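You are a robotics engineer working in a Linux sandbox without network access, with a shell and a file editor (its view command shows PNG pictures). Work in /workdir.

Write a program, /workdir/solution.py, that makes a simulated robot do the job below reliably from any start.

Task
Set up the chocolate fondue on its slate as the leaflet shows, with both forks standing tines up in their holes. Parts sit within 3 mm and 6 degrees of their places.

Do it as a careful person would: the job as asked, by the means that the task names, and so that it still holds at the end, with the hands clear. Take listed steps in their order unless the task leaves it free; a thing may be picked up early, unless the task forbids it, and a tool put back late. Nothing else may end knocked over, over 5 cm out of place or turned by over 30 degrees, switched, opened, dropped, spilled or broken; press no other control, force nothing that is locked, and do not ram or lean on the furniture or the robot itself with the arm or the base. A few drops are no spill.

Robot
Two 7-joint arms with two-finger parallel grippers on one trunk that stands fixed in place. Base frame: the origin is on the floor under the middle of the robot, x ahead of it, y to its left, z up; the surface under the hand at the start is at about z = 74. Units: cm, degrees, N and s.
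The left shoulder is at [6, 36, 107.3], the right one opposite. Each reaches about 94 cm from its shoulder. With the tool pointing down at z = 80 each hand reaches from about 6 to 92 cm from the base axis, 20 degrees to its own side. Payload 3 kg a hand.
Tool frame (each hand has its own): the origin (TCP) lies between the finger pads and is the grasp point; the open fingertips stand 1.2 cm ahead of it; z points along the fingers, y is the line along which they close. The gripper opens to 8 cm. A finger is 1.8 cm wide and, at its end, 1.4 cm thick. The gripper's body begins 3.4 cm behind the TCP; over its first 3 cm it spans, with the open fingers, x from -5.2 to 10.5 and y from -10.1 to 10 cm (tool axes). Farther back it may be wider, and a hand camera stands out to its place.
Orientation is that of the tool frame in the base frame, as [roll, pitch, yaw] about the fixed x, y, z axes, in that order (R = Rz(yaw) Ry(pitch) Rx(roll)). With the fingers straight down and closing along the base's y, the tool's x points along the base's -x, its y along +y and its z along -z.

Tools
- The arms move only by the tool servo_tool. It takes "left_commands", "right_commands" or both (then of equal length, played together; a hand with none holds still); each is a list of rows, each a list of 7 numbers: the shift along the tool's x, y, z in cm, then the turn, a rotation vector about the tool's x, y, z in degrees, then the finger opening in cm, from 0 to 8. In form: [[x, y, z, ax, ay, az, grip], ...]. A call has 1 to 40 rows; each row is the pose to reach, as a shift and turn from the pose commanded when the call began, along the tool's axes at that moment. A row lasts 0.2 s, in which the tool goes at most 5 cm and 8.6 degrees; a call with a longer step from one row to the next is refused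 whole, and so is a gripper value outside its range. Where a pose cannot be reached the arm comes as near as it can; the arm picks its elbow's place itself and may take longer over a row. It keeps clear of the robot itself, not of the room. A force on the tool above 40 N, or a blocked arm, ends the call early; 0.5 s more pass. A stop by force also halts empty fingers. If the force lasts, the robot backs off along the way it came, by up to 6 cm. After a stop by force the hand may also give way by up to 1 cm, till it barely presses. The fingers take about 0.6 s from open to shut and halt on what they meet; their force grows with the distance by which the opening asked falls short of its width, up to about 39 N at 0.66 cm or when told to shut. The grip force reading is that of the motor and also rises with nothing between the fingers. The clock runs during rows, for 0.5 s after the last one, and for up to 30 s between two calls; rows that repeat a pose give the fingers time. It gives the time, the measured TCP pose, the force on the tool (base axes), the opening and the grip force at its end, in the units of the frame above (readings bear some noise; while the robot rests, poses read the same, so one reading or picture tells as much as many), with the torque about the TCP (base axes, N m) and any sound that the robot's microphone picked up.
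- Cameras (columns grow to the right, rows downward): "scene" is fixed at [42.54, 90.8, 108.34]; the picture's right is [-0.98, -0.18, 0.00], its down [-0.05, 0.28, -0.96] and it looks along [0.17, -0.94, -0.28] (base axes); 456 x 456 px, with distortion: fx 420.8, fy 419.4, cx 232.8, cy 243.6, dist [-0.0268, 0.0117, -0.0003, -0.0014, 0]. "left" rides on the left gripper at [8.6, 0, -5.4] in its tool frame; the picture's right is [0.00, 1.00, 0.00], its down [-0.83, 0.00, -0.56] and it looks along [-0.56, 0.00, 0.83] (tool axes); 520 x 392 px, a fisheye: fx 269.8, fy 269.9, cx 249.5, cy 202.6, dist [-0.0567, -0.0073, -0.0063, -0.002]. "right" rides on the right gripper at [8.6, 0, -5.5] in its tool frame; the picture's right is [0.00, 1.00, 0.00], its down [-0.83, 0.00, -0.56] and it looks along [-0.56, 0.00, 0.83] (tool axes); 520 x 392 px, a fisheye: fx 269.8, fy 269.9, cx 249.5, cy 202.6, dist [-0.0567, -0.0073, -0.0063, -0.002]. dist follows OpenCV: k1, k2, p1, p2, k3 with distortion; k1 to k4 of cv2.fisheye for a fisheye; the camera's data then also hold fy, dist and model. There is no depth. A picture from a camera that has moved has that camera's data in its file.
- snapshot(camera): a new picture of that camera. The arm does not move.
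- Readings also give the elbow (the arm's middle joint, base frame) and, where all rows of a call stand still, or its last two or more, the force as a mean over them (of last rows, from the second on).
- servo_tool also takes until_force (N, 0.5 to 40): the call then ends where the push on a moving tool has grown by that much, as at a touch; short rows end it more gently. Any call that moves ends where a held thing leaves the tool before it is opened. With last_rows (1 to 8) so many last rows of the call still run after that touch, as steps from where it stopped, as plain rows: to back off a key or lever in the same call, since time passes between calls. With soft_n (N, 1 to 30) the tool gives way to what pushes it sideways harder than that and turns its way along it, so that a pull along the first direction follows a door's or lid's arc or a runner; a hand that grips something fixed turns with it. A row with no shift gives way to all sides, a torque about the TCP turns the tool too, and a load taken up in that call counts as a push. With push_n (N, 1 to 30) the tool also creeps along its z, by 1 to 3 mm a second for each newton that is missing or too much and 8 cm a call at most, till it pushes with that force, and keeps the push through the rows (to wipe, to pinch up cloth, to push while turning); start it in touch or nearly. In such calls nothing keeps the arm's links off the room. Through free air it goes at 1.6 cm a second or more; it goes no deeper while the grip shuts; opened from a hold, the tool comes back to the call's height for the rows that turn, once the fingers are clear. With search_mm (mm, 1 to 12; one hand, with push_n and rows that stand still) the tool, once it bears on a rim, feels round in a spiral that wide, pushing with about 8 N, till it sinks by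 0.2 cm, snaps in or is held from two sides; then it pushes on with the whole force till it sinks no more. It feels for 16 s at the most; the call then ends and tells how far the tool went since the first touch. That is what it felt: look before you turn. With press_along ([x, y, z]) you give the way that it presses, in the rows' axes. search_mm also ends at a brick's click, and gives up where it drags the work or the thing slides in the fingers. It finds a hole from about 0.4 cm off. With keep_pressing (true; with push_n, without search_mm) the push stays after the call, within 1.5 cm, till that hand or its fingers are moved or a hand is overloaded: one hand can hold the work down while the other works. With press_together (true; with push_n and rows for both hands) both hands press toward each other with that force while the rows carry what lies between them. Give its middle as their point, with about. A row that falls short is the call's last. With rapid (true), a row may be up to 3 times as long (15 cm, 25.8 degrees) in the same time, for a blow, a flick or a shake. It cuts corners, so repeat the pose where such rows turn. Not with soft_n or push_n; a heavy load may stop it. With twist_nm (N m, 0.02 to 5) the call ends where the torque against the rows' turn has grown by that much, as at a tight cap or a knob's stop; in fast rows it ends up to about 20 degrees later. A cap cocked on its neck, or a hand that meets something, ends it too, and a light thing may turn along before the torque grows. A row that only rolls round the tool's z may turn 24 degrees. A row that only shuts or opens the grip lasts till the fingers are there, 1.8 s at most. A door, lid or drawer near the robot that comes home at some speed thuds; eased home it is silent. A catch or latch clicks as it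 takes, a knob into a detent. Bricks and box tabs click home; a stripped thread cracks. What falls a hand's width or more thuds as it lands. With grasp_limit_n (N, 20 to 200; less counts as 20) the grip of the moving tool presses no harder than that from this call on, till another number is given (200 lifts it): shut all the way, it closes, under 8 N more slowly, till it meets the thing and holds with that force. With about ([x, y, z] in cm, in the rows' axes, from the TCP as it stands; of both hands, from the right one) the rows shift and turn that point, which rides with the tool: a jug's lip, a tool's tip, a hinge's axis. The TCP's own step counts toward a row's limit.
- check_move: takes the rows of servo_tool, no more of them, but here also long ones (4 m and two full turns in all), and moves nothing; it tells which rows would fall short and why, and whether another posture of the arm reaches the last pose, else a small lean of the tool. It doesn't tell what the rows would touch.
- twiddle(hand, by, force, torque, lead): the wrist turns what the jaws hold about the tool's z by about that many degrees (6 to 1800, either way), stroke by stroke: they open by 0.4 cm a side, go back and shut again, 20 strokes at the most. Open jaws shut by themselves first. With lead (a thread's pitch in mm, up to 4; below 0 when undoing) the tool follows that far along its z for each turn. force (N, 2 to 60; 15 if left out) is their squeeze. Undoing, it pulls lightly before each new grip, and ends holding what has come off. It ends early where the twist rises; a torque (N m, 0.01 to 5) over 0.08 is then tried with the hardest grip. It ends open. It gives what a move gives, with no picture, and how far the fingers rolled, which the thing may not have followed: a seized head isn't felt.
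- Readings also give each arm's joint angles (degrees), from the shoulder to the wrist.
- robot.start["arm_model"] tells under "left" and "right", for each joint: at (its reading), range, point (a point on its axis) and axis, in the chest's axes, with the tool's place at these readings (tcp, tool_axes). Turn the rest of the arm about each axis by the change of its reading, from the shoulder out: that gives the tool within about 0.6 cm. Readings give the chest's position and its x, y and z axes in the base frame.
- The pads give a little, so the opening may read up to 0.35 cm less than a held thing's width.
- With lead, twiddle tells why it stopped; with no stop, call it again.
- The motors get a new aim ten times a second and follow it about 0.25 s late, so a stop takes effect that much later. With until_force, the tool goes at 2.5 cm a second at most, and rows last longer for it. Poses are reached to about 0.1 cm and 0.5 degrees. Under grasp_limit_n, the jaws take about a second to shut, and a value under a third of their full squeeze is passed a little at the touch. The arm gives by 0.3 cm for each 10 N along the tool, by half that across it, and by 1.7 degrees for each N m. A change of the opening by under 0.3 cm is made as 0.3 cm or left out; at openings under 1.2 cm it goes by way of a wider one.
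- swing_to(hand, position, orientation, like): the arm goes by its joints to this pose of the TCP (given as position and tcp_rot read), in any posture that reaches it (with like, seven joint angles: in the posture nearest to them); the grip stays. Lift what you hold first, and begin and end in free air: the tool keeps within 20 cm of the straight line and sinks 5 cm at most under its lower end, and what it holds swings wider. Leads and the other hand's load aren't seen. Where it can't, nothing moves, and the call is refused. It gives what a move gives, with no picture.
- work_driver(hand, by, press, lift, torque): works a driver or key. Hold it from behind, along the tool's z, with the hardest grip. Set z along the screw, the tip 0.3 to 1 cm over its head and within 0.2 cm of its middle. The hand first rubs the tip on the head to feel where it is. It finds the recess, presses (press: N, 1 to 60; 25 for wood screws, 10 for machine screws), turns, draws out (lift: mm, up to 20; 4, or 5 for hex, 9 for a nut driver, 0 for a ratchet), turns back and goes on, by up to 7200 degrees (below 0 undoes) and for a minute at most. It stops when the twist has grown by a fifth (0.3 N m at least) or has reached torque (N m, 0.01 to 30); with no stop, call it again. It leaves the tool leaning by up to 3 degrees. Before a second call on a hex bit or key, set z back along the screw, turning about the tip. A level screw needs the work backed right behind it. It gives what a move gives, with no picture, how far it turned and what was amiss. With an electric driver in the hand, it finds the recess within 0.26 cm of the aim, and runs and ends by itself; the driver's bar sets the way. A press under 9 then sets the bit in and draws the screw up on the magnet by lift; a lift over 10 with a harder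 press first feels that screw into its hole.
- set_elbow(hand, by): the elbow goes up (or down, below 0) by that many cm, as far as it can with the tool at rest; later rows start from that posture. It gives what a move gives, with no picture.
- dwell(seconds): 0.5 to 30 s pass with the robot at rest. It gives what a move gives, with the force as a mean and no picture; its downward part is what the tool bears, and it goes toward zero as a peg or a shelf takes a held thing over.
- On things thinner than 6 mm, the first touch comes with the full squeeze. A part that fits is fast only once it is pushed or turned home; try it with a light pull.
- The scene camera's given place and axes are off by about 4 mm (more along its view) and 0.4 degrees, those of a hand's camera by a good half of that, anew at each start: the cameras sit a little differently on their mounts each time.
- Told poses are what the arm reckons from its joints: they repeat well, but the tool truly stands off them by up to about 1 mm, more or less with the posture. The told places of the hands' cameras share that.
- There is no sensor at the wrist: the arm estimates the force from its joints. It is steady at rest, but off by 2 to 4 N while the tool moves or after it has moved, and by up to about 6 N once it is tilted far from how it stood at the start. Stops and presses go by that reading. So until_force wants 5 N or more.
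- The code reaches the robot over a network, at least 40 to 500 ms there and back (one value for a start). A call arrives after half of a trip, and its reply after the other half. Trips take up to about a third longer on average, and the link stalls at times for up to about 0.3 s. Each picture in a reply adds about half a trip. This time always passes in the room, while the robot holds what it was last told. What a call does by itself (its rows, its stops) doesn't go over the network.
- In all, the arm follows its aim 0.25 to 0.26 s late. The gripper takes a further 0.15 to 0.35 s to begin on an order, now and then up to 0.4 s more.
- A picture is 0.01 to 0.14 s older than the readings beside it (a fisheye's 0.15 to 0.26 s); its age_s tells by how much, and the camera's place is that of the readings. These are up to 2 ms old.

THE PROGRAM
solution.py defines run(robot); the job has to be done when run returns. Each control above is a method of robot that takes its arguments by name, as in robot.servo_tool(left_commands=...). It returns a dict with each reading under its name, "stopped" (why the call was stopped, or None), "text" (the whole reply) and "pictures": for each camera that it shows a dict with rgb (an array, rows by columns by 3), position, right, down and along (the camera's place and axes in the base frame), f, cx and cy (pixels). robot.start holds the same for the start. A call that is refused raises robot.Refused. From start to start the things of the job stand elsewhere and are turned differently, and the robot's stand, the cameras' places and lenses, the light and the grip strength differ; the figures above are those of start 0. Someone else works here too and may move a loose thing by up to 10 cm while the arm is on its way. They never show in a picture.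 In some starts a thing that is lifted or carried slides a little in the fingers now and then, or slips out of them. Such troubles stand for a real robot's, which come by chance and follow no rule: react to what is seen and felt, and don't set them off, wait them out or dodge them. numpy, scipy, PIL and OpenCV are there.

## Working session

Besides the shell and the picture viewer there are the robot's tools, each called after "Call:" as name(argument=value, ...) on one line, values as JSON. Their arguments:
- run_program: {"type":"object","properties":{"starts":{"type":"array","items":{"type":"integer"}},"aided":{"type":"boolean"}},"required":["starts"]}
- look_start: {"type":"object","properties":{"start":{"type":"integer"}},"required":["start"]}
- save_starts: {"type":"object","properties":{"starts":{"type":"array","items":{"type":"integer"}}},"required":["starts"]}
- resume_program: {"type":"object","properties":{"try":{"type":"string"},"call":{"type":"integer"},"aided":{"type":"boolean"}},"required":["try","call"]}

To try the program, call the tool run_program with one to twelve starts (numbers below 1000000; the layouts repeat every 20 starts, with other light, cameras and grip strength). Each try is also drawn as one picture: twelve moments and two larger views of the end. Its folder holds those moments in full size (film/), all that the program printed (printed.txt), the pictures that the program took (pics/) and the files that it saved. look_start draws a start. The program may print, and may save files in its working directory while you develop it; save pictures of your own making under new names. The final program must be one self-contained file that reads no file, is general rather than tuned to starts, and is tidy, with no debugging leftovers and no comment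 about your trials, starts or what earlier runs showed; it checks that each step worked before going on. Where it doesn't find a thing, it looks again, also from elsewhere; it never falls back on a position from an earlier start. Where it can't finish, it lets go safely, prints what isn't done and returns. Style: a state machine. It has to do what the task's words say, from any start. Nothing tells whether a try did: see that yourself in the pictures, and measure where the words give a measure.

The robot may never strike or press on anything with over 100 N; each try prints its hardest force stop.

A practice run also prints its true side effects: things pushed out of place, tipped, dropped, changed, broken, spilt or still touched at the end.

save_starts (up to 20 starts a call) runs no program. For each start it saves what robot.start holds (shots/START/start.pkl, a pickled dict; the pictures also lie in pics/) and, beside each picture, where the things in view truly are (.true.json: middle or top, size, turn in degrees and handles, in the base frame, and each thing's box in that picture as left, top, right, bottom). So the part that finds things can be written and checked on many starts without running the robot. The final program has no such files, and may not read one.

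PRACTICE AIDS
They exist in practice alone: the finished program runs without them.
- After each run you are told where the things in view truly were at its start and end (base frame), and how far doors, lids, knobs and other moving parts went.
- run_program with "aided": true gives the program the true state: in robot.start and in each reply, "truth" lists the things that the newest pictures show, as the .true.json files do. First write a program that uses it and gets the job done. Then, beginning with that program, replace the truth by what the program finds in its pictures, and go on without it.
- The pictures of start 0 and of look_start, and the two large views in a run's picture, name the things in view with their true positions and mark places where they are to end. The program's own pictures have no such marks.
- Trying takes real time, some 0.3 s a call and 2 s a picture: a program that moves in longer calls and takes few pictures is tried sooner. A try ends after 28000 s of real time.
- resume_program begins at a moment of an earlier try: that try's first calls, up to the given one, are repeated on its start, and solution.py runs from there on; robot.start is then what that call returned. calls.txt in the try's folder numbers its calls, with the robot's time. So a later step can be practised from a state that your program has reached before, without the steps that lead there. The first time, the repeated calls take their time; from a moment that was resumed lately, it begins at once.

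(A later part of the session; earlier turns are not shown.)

```bash
cd /workdir && cat src/c_plan.py
```

```text
# ---------------------------------------------------------------------------------------------- clearance

CRUISE = TABLE + 22


def rod(start, end, radius):
    """A rod as a row of balls (x, y, z, radius), the end balls within its length."""
    start, end = np.array(start, float), np.array(end, float)
    inset = radius * unit(end - start)
    points = np.linspace(start + inset, end - inset, int(np.linalg.norm(end - start) / 0.7) + 2)
    return np.c_[points, np.full(len(points), radius)]


def balls(*point_sets):
    points = np.vstack(point_sets)
    return np.c_[points, np.zeros(len(points))]


def board(half, z):
    x, y = np.meshgrid(*[np.linspace(-h, h, int(h * 1.5) + 1) for h in half])
    return balls(np.c_[x.ravel(), y.ravel(), np.full(x.size, z)])


BODIES = {
    "slate": board(SLATE_HALF, SLATE_HEIGHT),
    "holder": board(HOLDER_HALF, HOLDER_HEIGHT),
    "candle": balls(*[circle(r, z, 10) for r, z in ((CANDLE_RADIUS, 0), (CANDLE_RADIUS, CANDLE_HEIGHT), (0.3, 1.8))]),
    "leg": rod((0, 0, 0), (0, 0, LEG_LENGTH), LEG_RADIUS),
    "ring": balls(*[circle(r, z, 30) for r in (RING_INNER, RING_OUTER) for z in (0, RING_HEIGHT)]),
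    "pot": np.vstack([balls(circle(3.5, 0, 16), circle(POT_RADIUS, 2.5, 30), circle(POT_RADIUS, POT_HEIGHT, 30),
                            circle(2.5, POT_HEIGHT, 10)),
                      rod((0, -POT_RADIUS, POT_HANDLE_HEIGHT), (0, -POT_HANDLE_END, POT_HANDLE_HEIGHT), 1.0)]),
    "fork": np.vstack([rod((0, 0, 0), (0, 0, FORK_HANDLE), FORK_RADIUS),
                       rod((0, 0, FORK_HANDLE), (0, 0, FORK_LENGTH), 0.35)]),
}


def body(kind, pose):
    return np.c_[carry(pose, BODIES[kind][:, :3]), BODIES[kind][:, 3]]


def gripper_boxes(opening):
    """The gripper as boxes in the tool frame: (low corner, high corner) each."""
    gap = opening / 2
    boxes = [((-2.8, -10.4, -11.0), (2.8, 10.4, -3.4)),
             ((-5.2, -1.7, -8.0), (-2.8, 1.7, -4.3)),
             ((7.5, -1.5, -8.3), (11.0, 1.5, -4.6)),
             ((2.8, -0.5, -9.7), (8.0, 0.5, -6.8)),
             ((-4.5, -4.5, -26.0), (4.5, 9.2, -11.0))]
    for low, high in (((-0.9, gap, -0.8), (0.9, gap + 1.4, 1.2)), ((-1.1, gap, -3.4), (1.1, gap + 2.7, -0.8))):
        boxes += [(low, high), ((low[0], -high[1], low[2]), (high[0], -low[1], high[2]))]
    return np.array(boxes)


def box_corners(boxes):
    pick = np.array([[(i >> k) & 1 for k in range(3)] for i in range(8)], bool)
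    return np.where(pick, boxes[:, 1:2], boxes[:, 0:1])


def clearance(hand, pose, opening, obstacles, load=None):
    """Least gap between the table or the obstacles and the gripper, the forearm or the load (balls in the tool frame)."""
    boxes, posture = gripper_boxes(opening), Posture.of(hand, pose)
    lows = carry(pose, box_corners(boxes))[..., 2].min(axis=1)
    fingertips = lows[5:].min()
    gap = min(lows[:5].min(), posture.wrist[2] - 7.5) - TABLE
    if fingertips < TABLE - 0.02:
        return fingertips - TABLE
    if load is not None:
        gap = min(gap, (carry(pose, load[:, :3])[:, 2] - load[:, 3]).min() - TABLE + 0.5)
    near = obstacles[np.linalg.norm(obstacles[:, :3] - pose[:3, 3], axis=1) < 38]
    if not len(near):
        return gap
    local = carry(inverse(pose), near[:, :3])
    beyond = np.maximum(boxes[:, 0] - local[:, None], local[:, None] - boxes[:, 1])
    signed = np.linalg.norm(np.maximum(beyond, 0), axis=2) + np.minimum(beyond.max(axis=2), 0)
    signed[near[:, 2] + near[:, 3] < fingertips - 0.05, 5:] = np.inf
    gap = min(gap, (signed.min(axis=1) - near[:, 3]).min())
    line = posture.elbow - posture.wrist
    offset = near[:, :3] - posture.wrist
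    along = np.clip(offset @ line / (line @ line), 0, 1)
    gap = min(gap, (np.linalg.norm(offset - along[:, None] * line, axis=1) - near[:, 3]).min() - 7.5)
    if load is not None:
        close = np.all((local > load[:, :3].min(axis=0) - 4) & (local < load[:, :3].max(axis=0) + 4), axis=1)
        if close.any():
            spans = np.linalg.norm(local[close, None] - load[:, :3], axis=2)
            gap = min(gap, (spans - near[close, 3:] - load[:, 3]).min())
    return gap


def burden(hand, pose, opening, obstacles, load=None, least=0.25, ample=2.0):
    """Cost of a tool pose: it grows with strain and with nearness to things, and is infinite beyond the limits."""
    strain = Posture.of(hand, pose).strain()
    if strain > 1:
        return np.inf
    gap = clearance(hand, pose, opening, obstacles, load)
    if gap < least:
        return np.inf
    return 4 * strain ** 2 + 6 * max(0.0, (ample - gap) / (ample - least)) ** 2


def route(hand, start, end, opening, obstacles, load=None):
    """Waypoints from start to end: up, across and down. An empty hand passes high above things, a load stays low."""
    low = min(start[2, 3], end[2, 3])
    liked = max(low, CRUISE) if load is None else low
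    side = np.cross(UP, unit((end[:3, 3] - start[:3, 3]) * (1, 1, 0)))
    lane = sorted((start[1, 3], end[1, 3]))
    margins = {2.0: 0, 1.2: 30 if load is None else 3, 0.4: 60}
    options = sorted((abs(height - liked) + 0.2 * abs(bow) + margins[margin], height, bow, margin)
                     for height in liked + np.arange(-21, 30, 1.5) if height > low - 1.4
                     for bow in (0, 4, -4, 8, -8, 14, -14) for margin in margins)
    for _, height, bow, margin in options:
        first, last = (at_height(pose, max(height, pose[2, 3])) for pose in (start, end))
        way = [start, first, last, end]
        if bow:
            way.insert(2, shifted(between(hand, first, last, lambda *_: [0.5])[0], bow * side))
            if not lane[0] - 4 < way[2][1, 3] < lane[1] + 4:
                continue
        poses = [first] + [pose for a, b in zip(way[1:-2], way[2:-1]) for pose in between(hand, a, b, eased(1.5, 6))]
        if (all(Posture.of(hand, pose).strain() < 1.2 for pose in poses)
                and all(clearance(hand, pose, opening, obstacles, load) > margin for pose in poses)):
            return [b for a, b in zip(way, way[1:]) if not np.allclose(a, b)]
    return None


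# ---------------------------------------------------------------------------------------------- grasps

LEANS = (0, -8, 8, -15, 15, -22, 22, 30)
LYING_LEANS = (82, 98, 72, 108, -98, -108, -120, -132)
MEETING = (54.0, 0.0, 111.0)
ANY_SPIN = range(0, 360, 15)
SPINS = {"candle": ANY_SPIN, "leg": ANY_SPIN, "ring": (0, 120, 240), "pot": (0,), "fork": (0, 180)}


@dataclass
class Grasp:
    """A tool pose in a part's frame, the opening before it, the part's width there and a cost for how little it is liked.

    A rough grasp shifts the part as the fingers shut; square is then about where the tool ends up in the part's frame.
    """
    pose: np.ndarray
    jaws: float
    width: float
    cost: float
    square: np.ndarray = None

    @property
    def rough(self):
        return self.square is not None


def fingertip_depth(lean):
    return 1.2 * np.cos(np.radians(lean)) + 0.9 * abs(np.sin(np.radians(lean)))


def upright_grasps(kind):
    for lean in LEANS:
        tip, cost = fingertip_depth(lean), (lean / 14) ** 2
        if kind == "candle":
            yield from (Grasp(tool_pose((0, 0, RECESS_DEPTH + 0.25 + tip), yaw, lean), 6.4, 3.7, cost) for yaw in ANY_SPIN)
        elif kind == "leg":
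            yield from (Grasp(tool_pose((0, 0, LEG_LENGTH - depth), yaw, lean), 3.6, 1.35, cost + 4 * (2.5 - depth))
                        for depth in (2.5, 1.9) for yaw in ANY_SPIN)
        elif kind == "fork":
            yield from (Grasp(tool_pose((0, 0, FORK_LENGTH - 2.2), yaw, lean), 2.4, 0.2, cost) for yaw in (0, 180))
        else:
            if kind == "ring":
                radius, z, bearings, jaws, width = (RING_INNER + RING_OUTER) / 2, 0.15 + tip, range(0, 360, 20), 5.0, 2.77
            else:
                radius, z, bearings, jaws, width = POT_RADIUS - 0.34, POT_HEIGHT - 2.0 + tip, range(-45, 226, 15), 3.0, 0.55
            for bearing in bearings:
                position = turn((0, 0, bearing)) @ (radius, 0, z)
                yield from (Grasp(tool_pose(position, bearing + side, lean), jaws, width, 2 * cost) for side in (90, -90))


def lying_grasps(kind):
    """Grasps from above, square or askew, on a rod that lies with its x axis up. They leave its top to the other hand."""
    if kind == "leg":
        radius, places = 0.62, [(2.4, 1.35, 0), (3.0, 1.35, 0.5), (1.6, 1.35, 1)]
    else:
        radius, places = FORK_RADIUS, [(5.7, 1.0, 0), (4.0, 1.0, 0.5), (2.2, 1.0, 2), (8.5, 0.3, 2), (10.5, 0.3, 3)]
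    for lean, (z, width, cost), spare, skew in product(LYING_LEANS, places, (1.9, 1.0), (0, 20, -20, 40, -40)):
        point = np.array([fingertip_depth(90 - abs(lean)) - radius + 0.08, 0, z])
        square = tool_pose(point, 0 if lean < 0 else 180, lean)
        jaws = (width + 1.8 * abs(np.sin(np.radians(skew)))) / np.cos(np.radians(skew)) + spare
        cost += ((abs(lean) - 90) / 22) ** 2 + (lean < 0) + 1.9 - spare + abs(skew) / 8
        yield Grasp(frame(point, turn((skew, 0, 0)) @ square[:3, :3]), jaws, width, cost, square)


def top_grasps(kind):
    """Grasps on the top of a rod that the other hand holds from the side of its x axis; they lean away from that hand."""
    z, width = (LEG_LENGTH - 1.9, 1.35) if kind == "leg" else (FORK_LENGTH - 2.2, 0.2)
    for lean in (8, 15, 22, 30):
        pose = tool_pose((0, 0, z), 0, lean)
        yield Grasp(pose, 3.4, width, ((lean - 8) / 14) ** 2, pose)


def lies(pose):
    return tilt_of(pose) > 45


@dataclass
class Plan:
    """A hand, its grasp, the seat that the part is to go to, and the part's turn about the upright there.

    For a part that changes hands on the way, the sequel is the plan of the hand that takes it over.
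    """
    hand: str
    grasp: Grasp
    seat: object
    spin: float
    cost: float
    sequel: object = None


def effort(hand, pose, kind, opening, obstacles, **gaps):
    """Cost of working at a tool pose and of rising from it to the height that the part is carried at."""
    risen = Posture.of(hand, shifted(pose, UP * (9 if kind in ("leg", "fork") else 5))).strain()
    if risen > 1:
        return np.inf
    twist = (Posture.of(hand, pose).roll + 20) / 150
    return burden(hand, pose, opening, obstacles, **gaps) + 2 * risen ** 2 + twist ** 2


class Planner:
    """Finds the easiest way to take a kind of part to a seat. Grasps like those of shunned plans cost more."""

    def __init__(self, kind, obstacles, shunned):
        self.kind, self.obstacles, self.shunned = kind, obstacles, shunned
        self.place_costs = {}

    def dislike(self, hand, grasp):
        return grasp.cost + sum(2.5 for plan in self.shunned
                                if plan.hand == hand and gap_between(plan.grasp.pose, grasp.pose)[1] < 25)

    def pick_cost(self, hand, grasp, source):
        return effort(hand, source @ grasp.pose, self.kind, grasp.jaws, self.obstacles)

    def placing(self, hand, grasp, seat, cost):
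        """The plan with the easiest turn of the part at the seat."""
        plans = []
        for spin in SPINS[self.kind]:
            pose = seat.pose @ upright((0, 0), 0, spin) @ grasp.pose
            key = (hand, *np.round(pose[:3].ravel() * 100).astype(int))
            if key not in self.place_costs:
                self.place_costs[key] = effort(hand, pose, self.kind, grasp.jaws - 0.8, self.obstacles, least=0.1, ample=1.0)
            plans.append(Plan(hand, grasp, seat, spin, cost + self.place_costs[key]))
        return min(plans, key=lambda plan: plan.cost)

    def direct(self, source, seat, hand_costs):
        """The plan for a part that stands: one hand takes it to the seat. None if there is no way."""
        best, least = None, np.inf
        for hand, grasp in product(hand_costs, upright_grasps(self.kind)):
            cost = hand_costs[hand] + self.dislike(hand, grasp)
            if cost < least:
                cost += self.pick_cost(hand, grasp, source)
            if cost < least and (plan := self.placing(hand, grasp, seat, cost)).cost < least:
                best, least = plan, plan.cost
        return best

    def relayed(self, source, seat_costs):
        """The plan for a rod that lies: one hand takes it up and the other to one of the seats. None if there is no way."""
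        best, least = None, np.inf
        for hand in SIDE:
            sequel = min((self.placing(other(hand), grasp, seat, cost + self.dislike(other(hand), grasp))
                          for seat, cost in seat_costs.items() for grasp in top_grasps(self.kind)),
                         key=lambda plan: plan.cost)
            for grasp in lying_grasps(self.kind):
                cost = sequel.cost + self.dislike(hand, grasp)
                if cost < least:
                    cost += self.pick_cost(hand, grasp, source)
                if cost < least:
                    best, least = Plan(hand, grasp, sequel.seat, sequel.spin, cost, sequel), cost
        return best


def meeting(plan):
    """The pose in the air at which a rod changes hands, between the arms, with both tools leaning outward alike."""
    giver, taker = plan.grasp.square, plan.sequel.grasp.pose
    x, _, z = -giver[:3, 2] - taker[:3, 2]
    rotation = turn((0, 0, 90 * SIDE[plan.hand])) @ turn((0, -np.degrees(np.arctan2(x, z)), 0))
    return frame(MEETING, rotation) @ frame(-taker[:3, 3])
```

```bash
cd /workdir && cat src/d_view.py
```

```text
# ---------------------------------------------------------------------------------------------- outlines
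# An outline is an array with a row per edge point: place (3), tangent (3, the thing's inside on its left),
# the change of colour expected from inside to outside (3, zeros for any change) and a weight.

ANY = (0.0, 0.0, 0.0)
BRIGHTER, DARKER = (0.58, 0.58, 0.58), (-0.58, -0.58, -0.58)
LESS_RED, LESS_BROWN = (-0.8, 0.4, 0.4), (-1.0, 0.0, 1.0)
SLACK = {"pot": 0.05, "handle": 0.05, "fork": 0.04, "candle": 0.025}


def edge_rows(points, tangents, change, weight):
    return np.c_[points, np.broadcast_to(tangents, points.shape), np.tile((*change, weight), (len(points), 1))]


def rim(radius, z, count, change=ANY, weight=1.0, centre=(0, 0)):
    points = circle(radius, z, count, centre)
    return edge_rows(points, np.cross(UP, unit(points - (*centre, z))), change, weight)


def segment(start, end, count, change=ANY, weight=1.0):
    return edge_rows(np.linspace(start, end, count), unit(np.subtract(end, start, dtype=float)), change, weight)


def flanks(start, end, radii, eye, count, change=ANY, weight=1.0):
    """The two sides of a round rod as they are seen from the eye."""
    start, end = np.array(start, float), np.array(end, float)
    axis = unit(end - start)
    toward = eye - start - ((eye - start) @ axis) * axis
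    sine = min(np.mean(radii) / np.linalg.norm(toward), 0.9)
    sides = [sine * unit(toward) + sign * np.sqrt(1 - sine ** 2) * np.cross(axis, unit(toward)) for sign in (1, -1)]
    return np.vstack([segment(start + radii[0] * sides[0], end + radii[1] * sides[0], count, change, weight),
                      segment(end + radii[1] * sides[1], start + radii[0] * sides[1], count, change, weight)])


def rectangle(half, z, weight=1.0):
    corners = np.array([(1, -1, 0), (1, 1, 0), (-1, 1, 0), (-1, -1, 0)]) * (*half, 0) + UP * z
    return np.vstack([segment(a + unit(b - a), b - unit(b - a), int(np.linalg.norm(b - a) * 1.2), ANY, weight)
                      for a, b in zip(corners, np.roll(corners, -1, axis=0))])


def far_side(rows, eye, sign=1):
    return rows[sign * np.einsum("ij,ij->i", rows[:, :2], eye[:2] - rows[:, :2]) < 0]


def near_side(rows, eye):
    return far_side(rows, eye, -1)


def pot_belly(eye):
    """The contour of the pot's rounded wall."""
    t = np.linspace(0, 1, 40)[:, None]
    profile = (1 - t) ** 2 * (4.9, 5.0) + 2 * t * (1 - t) * (5.0, 1.0) + t ** 2 * (3.65, POT_FOOT)
    rows = rim(1.0, 0.0, 48, LESS_RED, 0.3)
    grazed = np.argmax((profile[:, 0] - rows[:, :2] @ eye[:2, None]) / (eye[2] - profile[:, 1]), axis=1)
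    rows[:, :3] = np.c_[rows[:, :2] * profile[grazed, :1], profile[grazed, 1]]
    return rows[grazed > 0]


def outline(kind, eye):
    """The edges of a thing in its own frame, for an eye at the given place in that frame."""
    if kind == "slate":
        rows = [rectangle(SLATE_HALF, SLATE_HEIGHT, 0.5)]
        for holes, (inner, outer) in ((LEG_HOLES, LEG_BUSH), (FORK_HOLES, FORK_BUSH)):
            for hole in holes:
                rows += [rim(inner, SLATE_HEIGHT, 14, BRIGHTER, 1.0, hole), rim(outer, SLATE_HEIGHT, 14, DARKER, 0.8, hole)]
    elif kind == "holder":
        rows = [rectangle(HOLDER_HALF, HOLDER_HEIGHT)]
        for slots, bush in ((LEG_SLOTS, LEG_BUSH), (FORK_SLOTS, FORK_BUSH)):
            rows += [rim(bush[0], HOLDER_HEIGHT, 10, BRIGHTER, 1.0, slot) for slot in slots]
    elif kind == "candle":
        rows = [near_side(rim(CANDLE_RADIUS, CANDLE_HEIGHT, 40, DARKER), eye),
                far_side(rim(CANDLE_RADIUS, CANDLE_HEIGHT, 40), eye), rim(CANDLE_RADIUS, 0.1, 24, ANY, 0.3)]
    elif kind == "ring":
        rows = [rim(RING_OUTER, RING_HEIGHT, 60), rim(RING_INNER, RING_HEIGHT, 36),
                rim(RING_OUTER, 0, 48, BRIGHTER, 0.6), rim(RING_INNER, 0, 24, DARKER, 0.6), outline("holes", eye)]
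    elif kind == "holes":
        rows = [rim(RING_HOLE, RING_HEIGHT, 14, ANY, 1.0, hole) for hole in PEG_CIRCLE]
    elif kind == "pot":
        rows = [far_side(rim(POT_RADIUS - 0.04, POT_HEIGHT + 0.07, 60, LESS_RED), eye), pot_belly(eye),
                rim(POT_RADIUS - POT_WALL - 0.01, POT_HEIGHT, 60, np.negative(LESS_RED)), outline("handle", eye)]
    elif kind == "handle":
        rows = [flanks((0, -6.0, POT_HANDLE_HEIGHT - 0.05), (0, -9.7, POT_HANDLE_HEIGHT + 0.05), (0.84, 1.02), eye, 12,
                       LESS_RED)]
    elif kind == "leg":
        low, high, hexagon = PEG_LENGTH, LEG_LENGTH - PEG_LENGTH, 0.97 * LEG_RADIUS
        rows = [flanks((0, 0, low + 0.2), (0, 0, high - 0.2), (hexagon, hexagon), eye, 12, BRIGHTER, 0.6),
                flanks((0, 0, high + 0.3), (0, 0, LEG_LENGTH - 0.15), (PEG_RADIUS, PEG_RADIUS), eye, 3, ANY, 0.6),
                flanks((0, 0, 0.15), (0, 0, low - 0.3), (PEG_RADIUS, PEG_RADIUS), eye, 3, ANY, 0.4),
                rim(hexagon, low, 20, BRIGHTER), rim(PEG_RADIUS, high, 16, DARKER),
                rim(PEG_RADIUS - 0.1, LEG_LENGTH, 12, ANY, 0.5), rim(PEG_RADIUS - 0.07, 0.03, 12, ANY, 0.5)]
    elif kind == "stem":
        rows = [flanks((0, 0, FORK_HANDLE + 1.3), (0, 0, FORK_LENGTH - 3), (0.16, 0.16), eye, 8, ANY, 0.3)]
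    else:
        rows = [flanks((0, 0, 0.5), (0, 0, FORK_HANDLE - 0.4), (FORK_RADIUS, FORK_RADIUS), eye, 12, LESS_BROWN),
                rim(FORK_RADIUS - 0.04, 0.12, 24, LESS_BROWN, 1.5),
                far_side(rim(FORK_RADIUS - 0.07, FORK_HANDLE + 0.05, 20, LESS_BROWN, 1.5), eye), outline("stem", eye)]
    return np.vstack(rows)


TUBES = {
    "candle": [(0, CANDLE_RADIUS, 0, CANDLE_HEIGHT)],
    "leg": [(0, 0.95 * LEG_RADIUS, PEG_LENGTH, LEG_LENGTH - PEG_LENGTH), (0, PEG_RADIUS, 0, LEG_LENGTH)],
    "ring": [(RING_INNER, RING_OUTER, 0, RING_HEIGHT)],
    "pot": [(POT_RADIUS - POT_WALL, POT_RADIUS - 0.2, 3.0, POT_HEIGHT - 0.05), (0, 3.9, 1.0, 3.1)],
    "fork": [(0, FORK_RADIUS, 0, FORK_HANDLE), (0, 0.13, FORK_HANDLE, FORK_LENGTH)],
}
TUBES["handle"] = TUBES["pot"]
BOXES = {
    "slate": [((-SLATE_HALF[0], -SLATE_HALF[1], 0), (*SLATE_HALF, SLATE_HEIGHT))],
    "holder": [((-HOLDER_HALF[0], -HOLDER_HALF[1], 0), (*HOLDER_HALF, HOLDER_HEIGHT))],
    "pot": [((-0.65, -POT_HANDLE_END, POT_HANDLE_HEIGHT - 0.55), (0.65, -POT_RADIUS, POT_HANDLE_HEIGHT + 0.55))],
}


def blocked(points, eye, boxes=(), tubes=(), grow=0.0):
    """Which lines of sight from the points to the eye pass through the boxes or upright tubes."""
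    way = eye - points
    way[np.abs(way) < 1e-6] = 1e-6
    first = 0.12 / np.linalg.norm(way, axis=1)
    hit = np.zeros(len(points), bool)
    for low, high in boxes:
        a, b = (np.subtract(low, grow) - points) / way, (np.add(high, grow) - points) / way
        hit |= np.maximum(np.minimum(a, b).max(axis=1), first) < np.minimum(np.maximum(a, b).min(axis=1), 1)
    for inner, outer, low, high in tubes:
        a, b = (low - grow - points[:, 2]) / way[:, 2], (high + grow - points[:, 2]) / way[:, 2]
        square = (way[:, :2] ** 2).sum(axis=1)
        nearest = -(points[:, :2] * way[:, :2]).sum(axis=1) / square
        miss = ((points[:, :2] + nearest[:, None] * way[:, :2]) ** 2).sum(axis=1)
        half = np.sqrt(np.maximum((outer + grow) ** 2 - miss, 0) / square)
        enter = np.maximum(np.maximum(np.minimum(a, b), nearest - half), first)
        leave = np.minimum(np.minimum(np.maximum(a, b), nearest + half), 1)
        widest = miss + square * np.maximum((enter - nearest) ** 2, (leave - nearest) ** 2)
        hit |= (enter < leave) & (widest > max(inner - grow, 0) ** 2)
    return hit


def hidden(points, eye, things, grow):
    hit = np.zeros(len(points), bool)
    for kind, pose in things:
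        back = inverse(pose)
        hit |= blocked(carry(back, points), carry(back, eye), BOXES.get(kind, ()), TUBES.get(kind, ()), grow)
    return hit


def occupied(points, things, grow):
    """Which points lie within the things, grown by a margin."""
    hit = np.zeros(len(points), bool)
    for kind, pose in things:
        local = carry(inverse(pose), points)
        radius, z = np.hypot(local[:, 0], local[:, 1]), local[:, 2]
        for low, high in BOXES.get(kind, ()):
            hit |= np.all((local > np.subtract(low, grow)) & (local < np.add(high, grow)), axis=1)
        for inner, outer, low, high in TUBES.get(kind, ()):
            hit |= (radius > inner - grow) & (radius < outer + grow) & (z > low - grow) & (z < high + grow)
    return hit


# ---------------------------------------------------------------------------------------------- pictures


class View:
    """A picture of a hand's fisheye camera, with the camera's pose corrected by the calibrated mount."""

    def __init__(self, picture, tool, opening, mount):
        self.told = frame(picture["position"], np.c_[picture["right"], picture["down"], picture["along"]])
        self.pose = self.told @ mount
        self.tool, self.opening = tool, opening
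        self.focal = np.array([picture["f"], picture["fy"]])
        self.centre = np.array([picture["cx"], picture["cy"]])
        self.distortion = np.r_[np.asarray(picture["dist"])[3::-1], 1.0]
        self.rgb = cv2.GaussianBlur(np.asarray(picture["rgb"], np.float32), (0, 0), 0.6)
        self.grain = np.median(np.abs(self.rgb - cv2.GaussianBlur(self.rgb, (0, 0), 1.0))[40:-40, 60:-60])

    @property
    def eye(self):
        return self.pose[:3, 3]

    def project(self, points):
        local = (points - self.eye) @ self.pose[:3, :3]
        radius = np.hypot(local[..., 0], local[..., 1]) + 1e-9
        angle = np.arctan2(radius, local[..., 2])
        bent = angle * np.polyval(self.distortion, np.minimum(angle, 1.3) ** 2)
        return local[..., :2] * (bent / radius)[..., None] * self.focal + self.centre

    def sample(self, pixels, image=None):
        image = self.rgb if image is None else image
        flat = pixels.reshape(len(pixels), -1, 2).astype(np.float32)
        values = cv2.remap(image, flat[..., 0], flat[..., 1], cv2.INTER_LINEAR, borderMode=cv2.BORDER_REPLICATE)
        return values.reshape(*pixels.shape[:-1], -1)

    def shows(self, points):
        """Which points lie in the picture and aren't behind the gripper."""
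        pixels = self.project(points)
        size = np.array(self.rgb.shape[1::-1])
        inside = np.all((pixels > 3) & (pixels < size - 4), axis=1)
        inside &= np.linalg.norm((pixels - self.centre) / self.focal, axis=1) < 0.95
        boxes, back = gripper_boxes(self.opening), inverse(self.tool)
        return inside & ~blocked(carry(back, points), carry(back, self.eye), [boxes[0], *boxes[5:]], grow=0.06)

    def visible_edges(self, pieces, pose, others):
        """Edge rows, in the frame of pose, of the pieces (kind, pose in that frame) that nothing hides.

        A further column tells how loosely each is to be taken, as the outline's own errors grow with nearness.
        """
        rows = []
        for kind, offset in pieces:
            edges = outline(kind, carry(inverse(pose @ offset), self.eye))
            distance = np.linalg.norm(carry(pose @ offset, edges[:, :3]) - self.eye, axis=1)
            loose = np.hypot(1, 2 * SLACK.get(kind, 0.012) * self.focal[0] / distance)
            rows.append(np.c_[carry(offset, edges[:, :3]), edges[:, 3:6] @ offset[:3, :3].T, edges[:, 6:], loose])
        rows = np.vstack(rows)
        points = carry(pose, rows[:, :3])
        own = [(kind, pose @ offset) for kind, offset in pieces]
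        keep = self.shows(points) & (points[:, 2] > TABLE - 0.3)
        return rows[keep & ~hidden(points, self.eye, own, -0.035) & ~hidden(points, self.eye, others, 0.08)]

    def normals(self, rows, pose):
        pixels = self.project(carry(pose, rows[:, :3]))
        along = unit(self.project(carry(pose, rows[:, :3] + 0.02 * rows[:, 3:6])) - pixels)
        return pixels, np.c_[-along[:, 1], along[:, 0]]

    def match(self, rows, pose, reach):
        """For each edge row: the picture's nearest fitting edge, its normal and how distinct it is (0 to 1)."""
        pixels, normals = self.normals(rows, pose)
        normals *= rows[:, 10:]
        steps = np.arange(-reach - 1, reach + 1.01, 0.5)
        line = pixels[:, None] + steps[:, None] * normals[:, None]
        along = 0.8 * normals[:, None, ::-1] * (1, -1)
        colours = sum(self.sample(line + k * along) for k in (-1, 0, 1)) / 3
        level = colours.mean(axis=1) + 20
        slope = (colours[:, 2:] - colours[:, :-2]) / level[:, None]
        strength = contrast(slope, rows[:, None, 6:9])
        offsets = steps[1:-1]
        peaks = (strength[:, 1:-1] >= strength[:, :-2]) & (strength[:, 1:-1] > strength[:, 2:])
        rank = np.sqrt(strength[:, 1:-1]) * peaks * np.exp(-0.5 * (offsets[1:-1] / reach) ** 2)
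        index, best = np.arange(len(rows)), rank.argmax(axis=1) + 1
        before, peak, after = (strength[index, best + k] for k in (-1, 0, 1))
        found = offsets[best] + 0.25 * np.clip((before - after) / (before - 2 * peak + after - 1e-9), -1, 1)
        floor = np.maximum(self.grain * np.where(rows[:, 6:9].any(axis=1), 2.5, 3.5) / level.mean(axis=1), 0.025)
        distinct = np.clip((peak - floor) / 0.05, 0, 1) * (rank.max(axis=1) > 0)
        return pixels + found[:, None] * normals, normals / rows[:, 10:] ** 2, distinct

    @cached_property
    def slopes(self):
        smooth = np.log(cv2.GaussianBlur(self.rgb, (0, 0), 1.0) + 20)
        return [cv2.Sobel(smooth, cv2.CV_32F, *order, scale=1 / 8) for order in ((1, 0), (0, 1))]

    def comb(self, rows, pose, offsets):
        """For each of the given small offsets of the pose, how well it lays the rows on the picture's edges."""
        _, normals = self.normals(rows, pose)
        poses = pose @ offsets
        pixels = self.project(rows[:, :3] @ poses[:, :3, :3].transpose(0, 2, 1) + poses[:, None, :3, 3])
        x, y = (self.sample(pixels, slope) for slope in self.slopes)
        across = contrast(x * normals[:, :1] + y * normals[:, 1:], rows[:, 6:9])
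        lengthwise = contrast(x * normals[:, 1:] - y * normals[:, :1], np.zeros(3))
        edge = np.maximum(across - lengthwise, 0)
        return edge / (edge + 0.06) @ rows[:, 9]


def contrast(slope, change):
    expected = np.maximum((slope * change).sum(axis=-1), 0)
    return np.where(np.any(change, axis=-1), expected, np.linalg.norm(slope, axis=-1))


# ---------------------------------------------------------------------------------------------- fitting

ON_TABLE = (1.0, 1.0, 0.0, 0.0, 0.0, 10.0)


def offset_pose(values):
    return frame(values[:3], turn(values[3:]))


@dataclass
class Fit:
    pose: np.ndarray
    support: float = 0.0
    seen: int = 0

    def holds(self, support, seen=12):
        return self.support >= support and self.seen >= seen


def offset_grid(*spans):
    """All offsets on a grid; a span is (reach, step) for each of x, y, z and the turns about them, or None."""
    axes = [np.arange(-round(span[0] / span[1]), round(span[0] / span[1]) + 1) * span[1] if span else [0] for span in spans]
    return np.array([offset_pose(values) for values in product(*axes)])


def level_offsets(shift, step, angle):
    return offset_grid((shift, step), (shift, step), None, None, None, (angle, 10 * step))


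def fit(views, pieces, guess, freedom=ON_TABLE, others=(), offsets=None):
    """Fits the outline of rigidly joined pieces to the pictures.

    freedom is the spread expected in x, y, z and in the turns about them, in the frame of the guess; 0 fixes one.
    offsets are changes of the guess that are combed first. The result tells what share of the outline was found.
    """
    start = guess
    if offsets is not None:
        scores = [view.comb(rows, guess, offsets) for view in views
                  for rows in [view.visible_edges(pieces, guess, others)] if len(rows) >= 8]
        if not scores:
            return Fit(guess)
        start = guess @ offsets[np.argmax(np.sum(scores, axis=0))]
    freedom = np.array(freedom, float)
    basis = np.diag(freedom)[freedom > 0]
    state = np.zeros(len(basis))
    for reach in (4.0, 3.0, 2.0, 1.5):
        pose = start @ offset_pose(state @ basis)
        sights = [(view, rows, *view.match(rows, pose, reach)) for view in views
                  for rows in [view.visible_edges(pieces, pose, others)] if len(rows)]
        if sum(len(sight[1]) for sight in sights) < 8:
            return Fit(guess)
        weights = np.concatenate([rows[:, 9] for _, rows, *_ in sights])
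        distinct = np.concatenate([sight[4] for sight in sights])

        def misses(values):
            trial = start @ offset_pose(values @ basis)
            return np.concatenate([((view.project(carry(trial, rows[:, :3])) - found) * normals).sum(axis=1)
                                   for view, rows, found, normals, _ in sights])

        miss = misses(state)
        slopes = np.array([misses(state + 0.01 * e) - miss for e in np.eye(len(basis))]).T / 0.01
        change = np.zeros(len(basis))
        for _ in range(6):
            trust = weights * distinct / (1 + ((miss + slopes @ change) / (0.4 * reach)) ** 2) ** 2
            change = -np.linalg.solve(slopes.T * trust @ slopes + np.eye(len(basis)), slopes.T * trust @ miss + state)
        state = state + change
    support = weights @ (distinct * (np.abs(misses(state)) < 0.9)) / weights.sum()
    return Fit(start @ offset_pose(state @ basis), support, len(weights))


def calibrate(views, slate, others):
    """The camera mount's error and the slate's pose, from pictures of the slate under different wrist turns."""
    pieces = [("slate", np.eye(4))]
    sights = []
    for view in views:
        own = fit([view], pieces, slate, (0.5, 0.5, 0.3, 0.5, 0.5, 2.0), others, level_offsets(0.9, 0.15, 3))
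        if own.holds(0.5, 60):
            rows = view.visible_edges(pieces, own.pose, others)
            sights.append((view, rows, *view.match(rows, own.pose, 1.5)))
    if len(sights) < 3:
        return None

    def misses(values):
        pose = slate @ upright(values[6:8], 0, values[8])
        result = [values[:6] / (0.25, 0.25, 0.25, 0.3, 0.3, 0.3) * 0.5]
        for view, rows, found, normals, distinct in sights:
            view.pose = view.told @ offset_pose(values[:6])
            miss = ((view.project(carry(pose, rows[:, :3])) - found) * normals).sum(axis=1)
            result.append(miss * np.sqrt(distinct * rows[:, 9]))
        return np.concatenate(result)

    values = least_squares(misses, np.zeros(9), loss="soft_l1", f_scale=0.4).x
    return offset_pose(values[:6]), slate @ upright(values[6:8], 0, values[8])
```

```bash
cd /workdir && cat src/e_find.py
```

```text
# ---------------------------------------------------------------------------------------------- finding

CELL = 0.25
MAP_X, MAP_Y = np.meshgrid(np.arange(30, 104, CELL), np.arange(-62, 54, CELL), indexing="ij")


def map_points(height):
    return np.dstack([MAP_X, MAP_Y, np.full(MAP_X.shape, TABLE + height)])


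def ramp(values, low, high):
    return np.clip((values - low) / (high - low), 0, 1)


def disc(cells):
    return cv2.getStructuringElement(cv2.MORPH_ELLIPSE, (cells, cells))


def ridges(values):
    """How far values stand above their surroundings on both sides, in strips no wider than a rod."""
    return cv2.morphologyEx(cv2.blur(values, (2, 2)), cv2.MORPH_TOPHAT, disc(9))


class TableMap:
    """A picture laid out on the table as seen from above, its colours taken relative to the table's.

    It can be limited to an area, less what known things cover there.
    """

    def __init__(self, view, area=True, known=()):
        self.view, self.area, self.known = view, True, ()
        self.table, self.last_layer = np.zeros(3), {}
        *colours, shown = self.layer(0.0)
        work_area = shown & (np.abs(MAP_X - 63) < 17) & (np.abs(MAP_Y) < 28)
        self.table = np.array([np.median(c[work_area]) for c in colours])
        self.area, self.known, self.last_layer = area, known, {}

    def layer(self, height):
        """Warmth (red against blue), redness (red against green), light, and which cells the picture shows."""
        if height not in self.last_layer:
            points = map_points(height)
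            red, green, blue = np.moveaxis(np.log(self.view.sample(self.view.project(points)) + 4), 2, 0)
            colours = np.array([red - blue, red - green, (red + green + blue) / 3]) - self.table[:, None, None]
            shown = self.view.shows(points.reshape(-1, 3)).reshape(MAP_X.shape) & self.area
            shown[shown] = ~hidden(points[shown], self.view.eye, self.known, 0.15)
            self.last_layer = {height: (*colours.astype(np.float32), shown)}
        return self.last_layer[height]

    def evidence(self, kind, height):
        """How much each cell's colour is that of the kind of thing, from 0 to 1."""
        warmth, redness, light, shown = self.layer(height)
        grey = ramp(-warmth, 0.12, 0.28)
        if kind == "slate":
            value = grey * ramp(-light, -0.7, -0.5)
        elif kind == "holder":
            value = ramp(warmth, 0.12, 0.27) * ramp(-redness, -0.5, -0.35)
        elif kind == "ring":
            value = np.maximum(grey * ramp(-light, -0.6, -0.3), ramp(-light, 0.7, 1.1) * ramp(-warmth, -0.1, 0.05))
        elif kind == "pot":
            value = ramp(redness, 0.25, 0.5)
        elif kind == "candle":
            value = ramp(-warmth, 0.02, 0.18) * ramp(light - cv2.blur(light, (33, 33)), 0.15, 0.5)
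        elif kind == "leg":
            value = np.tanh(2 * ridges(-light - 1.5 * warmth))
        elif kind == "peg":
            value = np.tanh(2 * ridges(light))
        else:
            value = np.tanh(4 * ridges(warmth))
        return np.ma.masked_array(value, ~shown)


def seeds(maps, kind, heights, shape, yaws, count):
    """Likely places and turns of a thing that covers the shape (a function of x and y) at the heights in all maps."""
    layers = np.ma.stack([table_map.evidence(kind, height) for table_map in maps for height in heights])
    evidence = layers.mean(axis=0).filled(0).astype(np.float32)
    x, y = np.meshgrid(*[np.arange(-14.5, 14.6, CELL)] * 2, indexing="ij")
    scores = []
    for yaw in yaws:
        c, s = np.cos(np.radians(yaw)), np.sin(np.radians(yaw))
        inside = shape(c * x + s * y, c * y - s * x).astype(np.uint8)
        border = cv2.dilate(inside, disc(11)) - inside
        kernel = (inside / inside.sum() - 0.7 * border / border.sum()).astype(np.float32)
        scores.append(cv2.filter2D(evidence, -1, kernel, borderType=cv2.BORDER_CONSTANT))
    best, best_yaw = np.max(scores, axis=0), np.argmax(scores, axis=0)
    for _ in range(count):
        cell = np.unravel_index(best.argmax(), best.shape)
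        if best[cell] < 0.2:
            return
        yield upright((MAP_X[cell], MAP_Y[cell]), TABLE, yaws[best_yaw[cell]]), best[cell]
        best[np.hypot(MAP_X - MAP_X[cell], MAP_Y - MAP_Y[cell]) < 4] = 0


def block(half):
    return lambda x, y: (np.abs(x) < half[0]) & (np.abs(y) < half[1])


def band(inner, outer):
    return lambda x, y: (np.hypot(x, y) >= inner) & (np.hypot(x, y) < outer)


def pot_shape(x, y):
    return band(POT_RADIUS - 0.5, POT_RADIUS + 0.1)(x, y) | block((0.9, 2.5))(x, y + 7.6)


# For each kind: height and shape of its top, the turns to match its colours at, further turns to fit its outline at.
PATTERNS = {
    "slate": (SLATE_HEIGHT, block(SLATE_HALF), range(0, 180, 6), (0, 180)),
    "holder": (HOLDER_HEIGHT, block(HOLDER_HALF), range(0, 180, 6), (0, 180)),
    "ring": (RING_HEIGHT, band(RING_INNER, RING_OUTER), (0,), (0,)),
    "pot": (POT_HEIGHT - 0.4, pot_shape, range(0, 360, 8), (0,)),
    "candle": (CANDLE_HEIGHT, band(0, CANDLE_RADIUS), (0,), (0,)),
}
ROUND = ("candle", "ring", "pot")
MARKS = {"ring": ("holes", 120), "pot": ("handle", 360)}


def find(table_map, pieces, others):
    """The best fit, and its merit, of a thing (the first of the pieces) that stands on the table."""
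    kind = pieces[0][0]
    height, shape, yaws, turns = PATTERNS[kind]
    offsets = level_offsets(0.6, 0.3, 0) if kind in ("ring", "candle") else level_offsets(1.2, 0.3, 6)
    best, best_merit = None, 0.0
    for seed, colour in seeds([table_map], kind, [height], shape, yaws, 3):
        if colour + 1 < best_merit:
            break
        for angle in turns:
            found = fit([table_map.view], pieces, seed @ upright((0, 0), 0, angle), ON_TABLE, others, offsets)
            if found.holds(0.4, 25) and colour + found.support > best_merit:
                best, best_merit = found, colour + found.support
    if best:
        best.pose = best_turn([table_map.view], kind, best.pose, others)
    return best, best_merit


def best_turn(views, kind, pose, others):
    """The pose of the ring or the pot under the turn at which its holes or its handle match best, if they are seen."""
    if kind not in MARKS:
        return pose
    mark, period = MARKS[kind]
    fits = {angle: fit(views, [(mark, np.eye(4))], pose @ upright((0, 0), 0, angle), (0.04, 0.04, 0, 0, 0, 2), others)
            for angle in range(-period // 2, period // 2, 3)}
    turned = fits[max(fits, key=lambda angle: fits[angle].support * min(fits[angle].seen / 20, 1) + 0.15 * (angle == 0))]
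    return fit(views, [(kind, np.eye(4))], turned.pose, ON_TABLE, others).pose if turned.holds(0.4) else pose


RODS = {"leg": LEG_LENGTH / 2, "fork": FORK_HANDLE / 2}
FLOORS = np.array([0.0, SLATE_HEIGHT, HOLDER_HEIGHT])
VOXEL, FIRST_VOXEL = np.array([CELL, CELL, 0.4]), np.array([MAP_X[0, 0], MAP_Y[0, 0], TABLE])
LYING_HEIGHT = {"leg": 0.96 * LEG_RADIUS, "fork": FORK_RADIUS}
ROD_TURNS = np.array([turn((0, 0, yaw)) @ turn((0, -tilt, 0)) for tilt in range(0, 91, 9)
                      for yaw in np.linspace(0, 360, 1 + int(40 * np.sin(np.radians(tilt))), endpoint=False)])
ALONG_ROD = offset_grid((0.3, 0.15), (0.3, 0.15), (1.2, 0.2), (4, 4), (4, 4), None)
LEANING = offset_grid((0.9, 0.3), (0.9, 0.3), (0.4, 0.4), (16, 4), (16, 4), None)


def borne(points, things, gap):
    """Which points lie within the gap above the table or one of the things."""
    feet = points.reshape(-1, 3) - UP * np.reshape(gap, (-1, 1))
    return ((feet[:, 2] < TABLE) | occupied(feet, things, 0.15)).reshape(points.shape[:-1])


def agreement(maps, kinds):
    """For each kind and each voxel above the table that no known thing fills, how far the maps agree on its colour."""
    volumes = np.zeros((len(kinds), *MAP_X.shape, 26), np.float32)
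    for level in range(volumes.shape[-1]):
        height = VOXEL[2] * level
        free = ~occupied(map_points(height).reshape(-1, 3), maps[0].known, 0.5).reshape(MAP_X.shape)
        for volume, kind in zip(volumes, kinds):
            layers = np.ma.stack([table_map.evidence(kind, height) for table_map in maps])
            volume[..., level] = (layers.min(axis=0) + layers.mean(axis=0)).filled(0) / 2 * (layers.count(axis=0) > 1) * free
    return volumes


def rod_seeds(maps, kind, count):
    """Poses of the middle of a rod, its x axis upward, along straight runs of its colour that the maps agree on.

    A run has to rest on something. Level and upright runs are favoured; a leg is also sought by its bright pegs.
    """
    volume, *pegs = agreement(maps, (kind, "peg") if kind == "leg" else (kind,))
    cells = np.array([(*np.unravel_index(n, MAP_X.shape), level) for level in range(1, 18)
                      for n in np.argsort(-volume[..., level], axis=None)[:1500:2]])
    middles = FIRST_VOXEL + cells * VOXEL

    def along(values, steps):
        runs = np.array(steps)[:, None] * ROD_TURNS[:, None, :, 2] / VOXEL
        return np.array([map_coordinates(values, (cells[:, None] + run).T, order=0).mean(axis=0) for run in runs])

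    rankings = [along(volume, np.linspace(-2.7, 2.7, 10))]
    rankings[0][np.isin(ROD_TURNS[:, 2, 2].round(3), (0, 1))] += 0.08
    if pegs:
        upper, lower = along(pegs[0], [3.45]), along(pegs[0], [-3.45])
        rankings.append(rankings[0] + 0.3 * (upper + lower) + np.minimum(upper, lower))
    for scores in rankings:
        turns = ROD_TURNS[scores.argmax(axis=0)]
        axes = middles[:, None] + np.linspace(-3.6, 3.6, 9)[:, None] * turns[:, None, :, 2]
        best = scores.max(axis=0) * borne(axes, maps[0].known, 1.1).any(axis=1)
        for _ in range(count):
            n = best.argmax()
            yield frame(middles[n], turns[n])
            best[np.linalg.norm(middles - middles[n], axis=1) < 1.3] = 0


def landings(maps, kind):
    """Rough guesses at how a part has come to rest; those of a rod are of its middle."""
    if kind in RODS:
        for seed in rod_seeds(maps, kind, 12):
            yield seed
            if lies(seed):
                yield seed @ frame(rotation=turn((180, 0, 0)))
    else:
        height, shape, yaws, _ = PATTERNS[kind]
        for floor in (*FLOORS, SLATE_HEIGHT / 2):
            yield from (shifted(seed, UP * floor) for seed, _ in seeds(maps, kind, [floor + height], shape, yaws, 2))


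def surroundings(spot, radius, obstacles):
    """The cells of the map that lie near the spot and clear of the obstacles."""
    gaps = KDTree(obstacles[:, :2]).query(np.dstack([MAP_X, MAP_Y]))[0]
    return (np.hypot(MAP_X - spot[0, 3], MAP_Y - spot[1, 3]) < radius) & (gaps > 1.5)


def rested(kind, pose):
    """The pose set level on the table, the slate or the holder, if it is nearly so."""
    floors, level = TABLE + FLOORS, turn((0, 0, yaw_of(pose)))
    middle = frame(UP * RODS.get(kind, 0) * lies(pose))
    if kind in RODS and lies(pose):
        axis = unit(pose[:3, 2] * (1, 1, 0))
        floors, level = floors + LYING_HEIGHT[kind], np.c_[UP, np.cross(axis, UP), axis]
    x, y, z = (pose @ middle)[:3, 3]
    floor = min(floors, key=lambda floor: abs(floor - z))
    if abs(floor - z) < 0.45 and level[:, 2] @ pose[:3, 2] > np.cos(np.radians(5)):
        return frame((x, y, floor), level) @ inverse(middle)
    return pose


def can_rest(kind, pose, others):
    """Whether a part at the pose is borne by something, and not within another thing."""
    hull = body(kind, pose)
    core = carry(pose, np.outer(RODS.get(kind, 0) + np.array([1.2, 2.0]), UP))
    crossed = kind in RODS and occupied(hull[:, :3], [other for other in others if other[0] in RODS], 0.25).any()
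    return borne(hull[:, :3], others, hull[:, 3] + 0.5).any() and not crossed and not occupied(core, others, 0.3).any()


def locate(views, kind, spot, area, seats, others):
    """The best fit of a part that has fallen or been moved from the spot. It may sit in a seat, stand, lean or lie."""
    maps = [TableMap(view, area, others) for view in views]
    middle = frame(UP * RODS.get(kind, 0))
    pieces = [(kind, inverse(middle))]
    spread, offsets = ((0.3, 0.3, 0.3, 4, 4, 0), ALONG_ROD) if kind in RODS else ((0.3, 0.3, 0.2, 3, 3, 5), LEANING)

    def merit(found):
        if not found.holds(0.5, 60) or not can_rest(kind, found.pose @ inverse(middle), others):
            return 0.0
        value = found.support - 0.006 * apart(found.pose @ inverse(middle), spot)
        if kind == "fork":
            value += 0.3 * fit(views, [("stem", inverse(middle))], found.pose, (0.05, 0.05, 0, 0, 0, 0)).support
        return value

    fits = [fit(views, pieces, seat @ middle, spread, others) for seat in seats]
    fits += [fit(views, pieces, guess, spread, others, offsets) for guess in landings(maps, kind)]
    fits += [fit(views, pieces, found.pose, spread, others, offsets) for found in sorted(fits, key=lambda f: -f.support)[:3]]
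    best = max(fits, key=merit)
    if not merit(best):
        return Fit(spot)
    return replace(best, pose=best_turn(views, kind, best.pose @ inverse(middle), others))


def cabinet(table_map, slate):
    """Obstacles for the tall cabinet that stands well in on the wooden sideboard to the table's left, as balls."""
    warmth, _, _, shown = table_map.layer(0.0)
    wooden = ((warmth > 0.25) & shown)[np.abs(MAP_X[:, 0] - 58) < 10].mean(axis=0) > 0.8
    edges = MAP_Y[0][wooden & (MAP_Y[0] > slate[1, 3] + 12)]
    if not len(edges):
        return np.zeros((0, 4))
    x, y, steps = 69.5, edges[0] + 12.5, np.arange(0, 30, 2.5)
    walls = [(x + step, y) for step in steps] + [(x, y + step) for step in steps[1:]]
    return np.array([(*point, z, 1.5) for point in walls for z in TABLE + np.arange(1, 60, 2.5)])


def clutter(table_map, things):
    """Obstacles for whatever else stands behind and to the right of the kit, as balls.

    Wooden things are taken as tall. Pale ones, such as the leaflets, are taken to lean back from their foot.
    """
    warmth, _, light, shown = table_map.layer(0.0)
    warmth = cv2.blur(warmth, (3, 3))
    known = hidden(map_points(0.0).reshape(-1, 3), table_map.view.eye, things, 1.0).reshape(MAP_X.shape)
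    slate = next(pose for kind, pose in things if kind == "slate")
    free = shown & ~known & (MAP_X > 55)

    def patches(mask):
        mask = cv2.morphologyEx((mask & free).astype(np.uint8), cv2.MORPH_OPEN, np.ones((5, 5), np.uint8))
        filled = np.zeros_like(mask)
        for contour in cv2.findContours(mask, cv2.RETR_EXTERNAL, cv2.CHAIN_APPROX_SIMPLE)[0]:
            if cv2.contourArea(contour) * CELL ** 2 > 25:
                cv2.drawContours(filled, [contour], -1, 1, -1)
        return filled

    pale = patches((warmth < -0.12) & (light > -0.5) & (MAP_X > slate[0, 3]))
    behind = np.maximum.accumulate(pale, axis=0)
    heights = np.minimum(2.05 * CELL * np.cumsum(behind, axis=0) + 0.5 * behind, 27)
    heights = np.maximum(heights, 15.5 * patches((warmth > 0.2) & (MAP_Y < slate[1, 3] - 15)))
    x, y, heights = (a[::6, ::6].ravel() for a in (MAP_X, MAP_Y, heights))
    return np.c_[x, y, TABLE + heights - 0.5, np.full(len(x), 0.5)][heights > 0]
```

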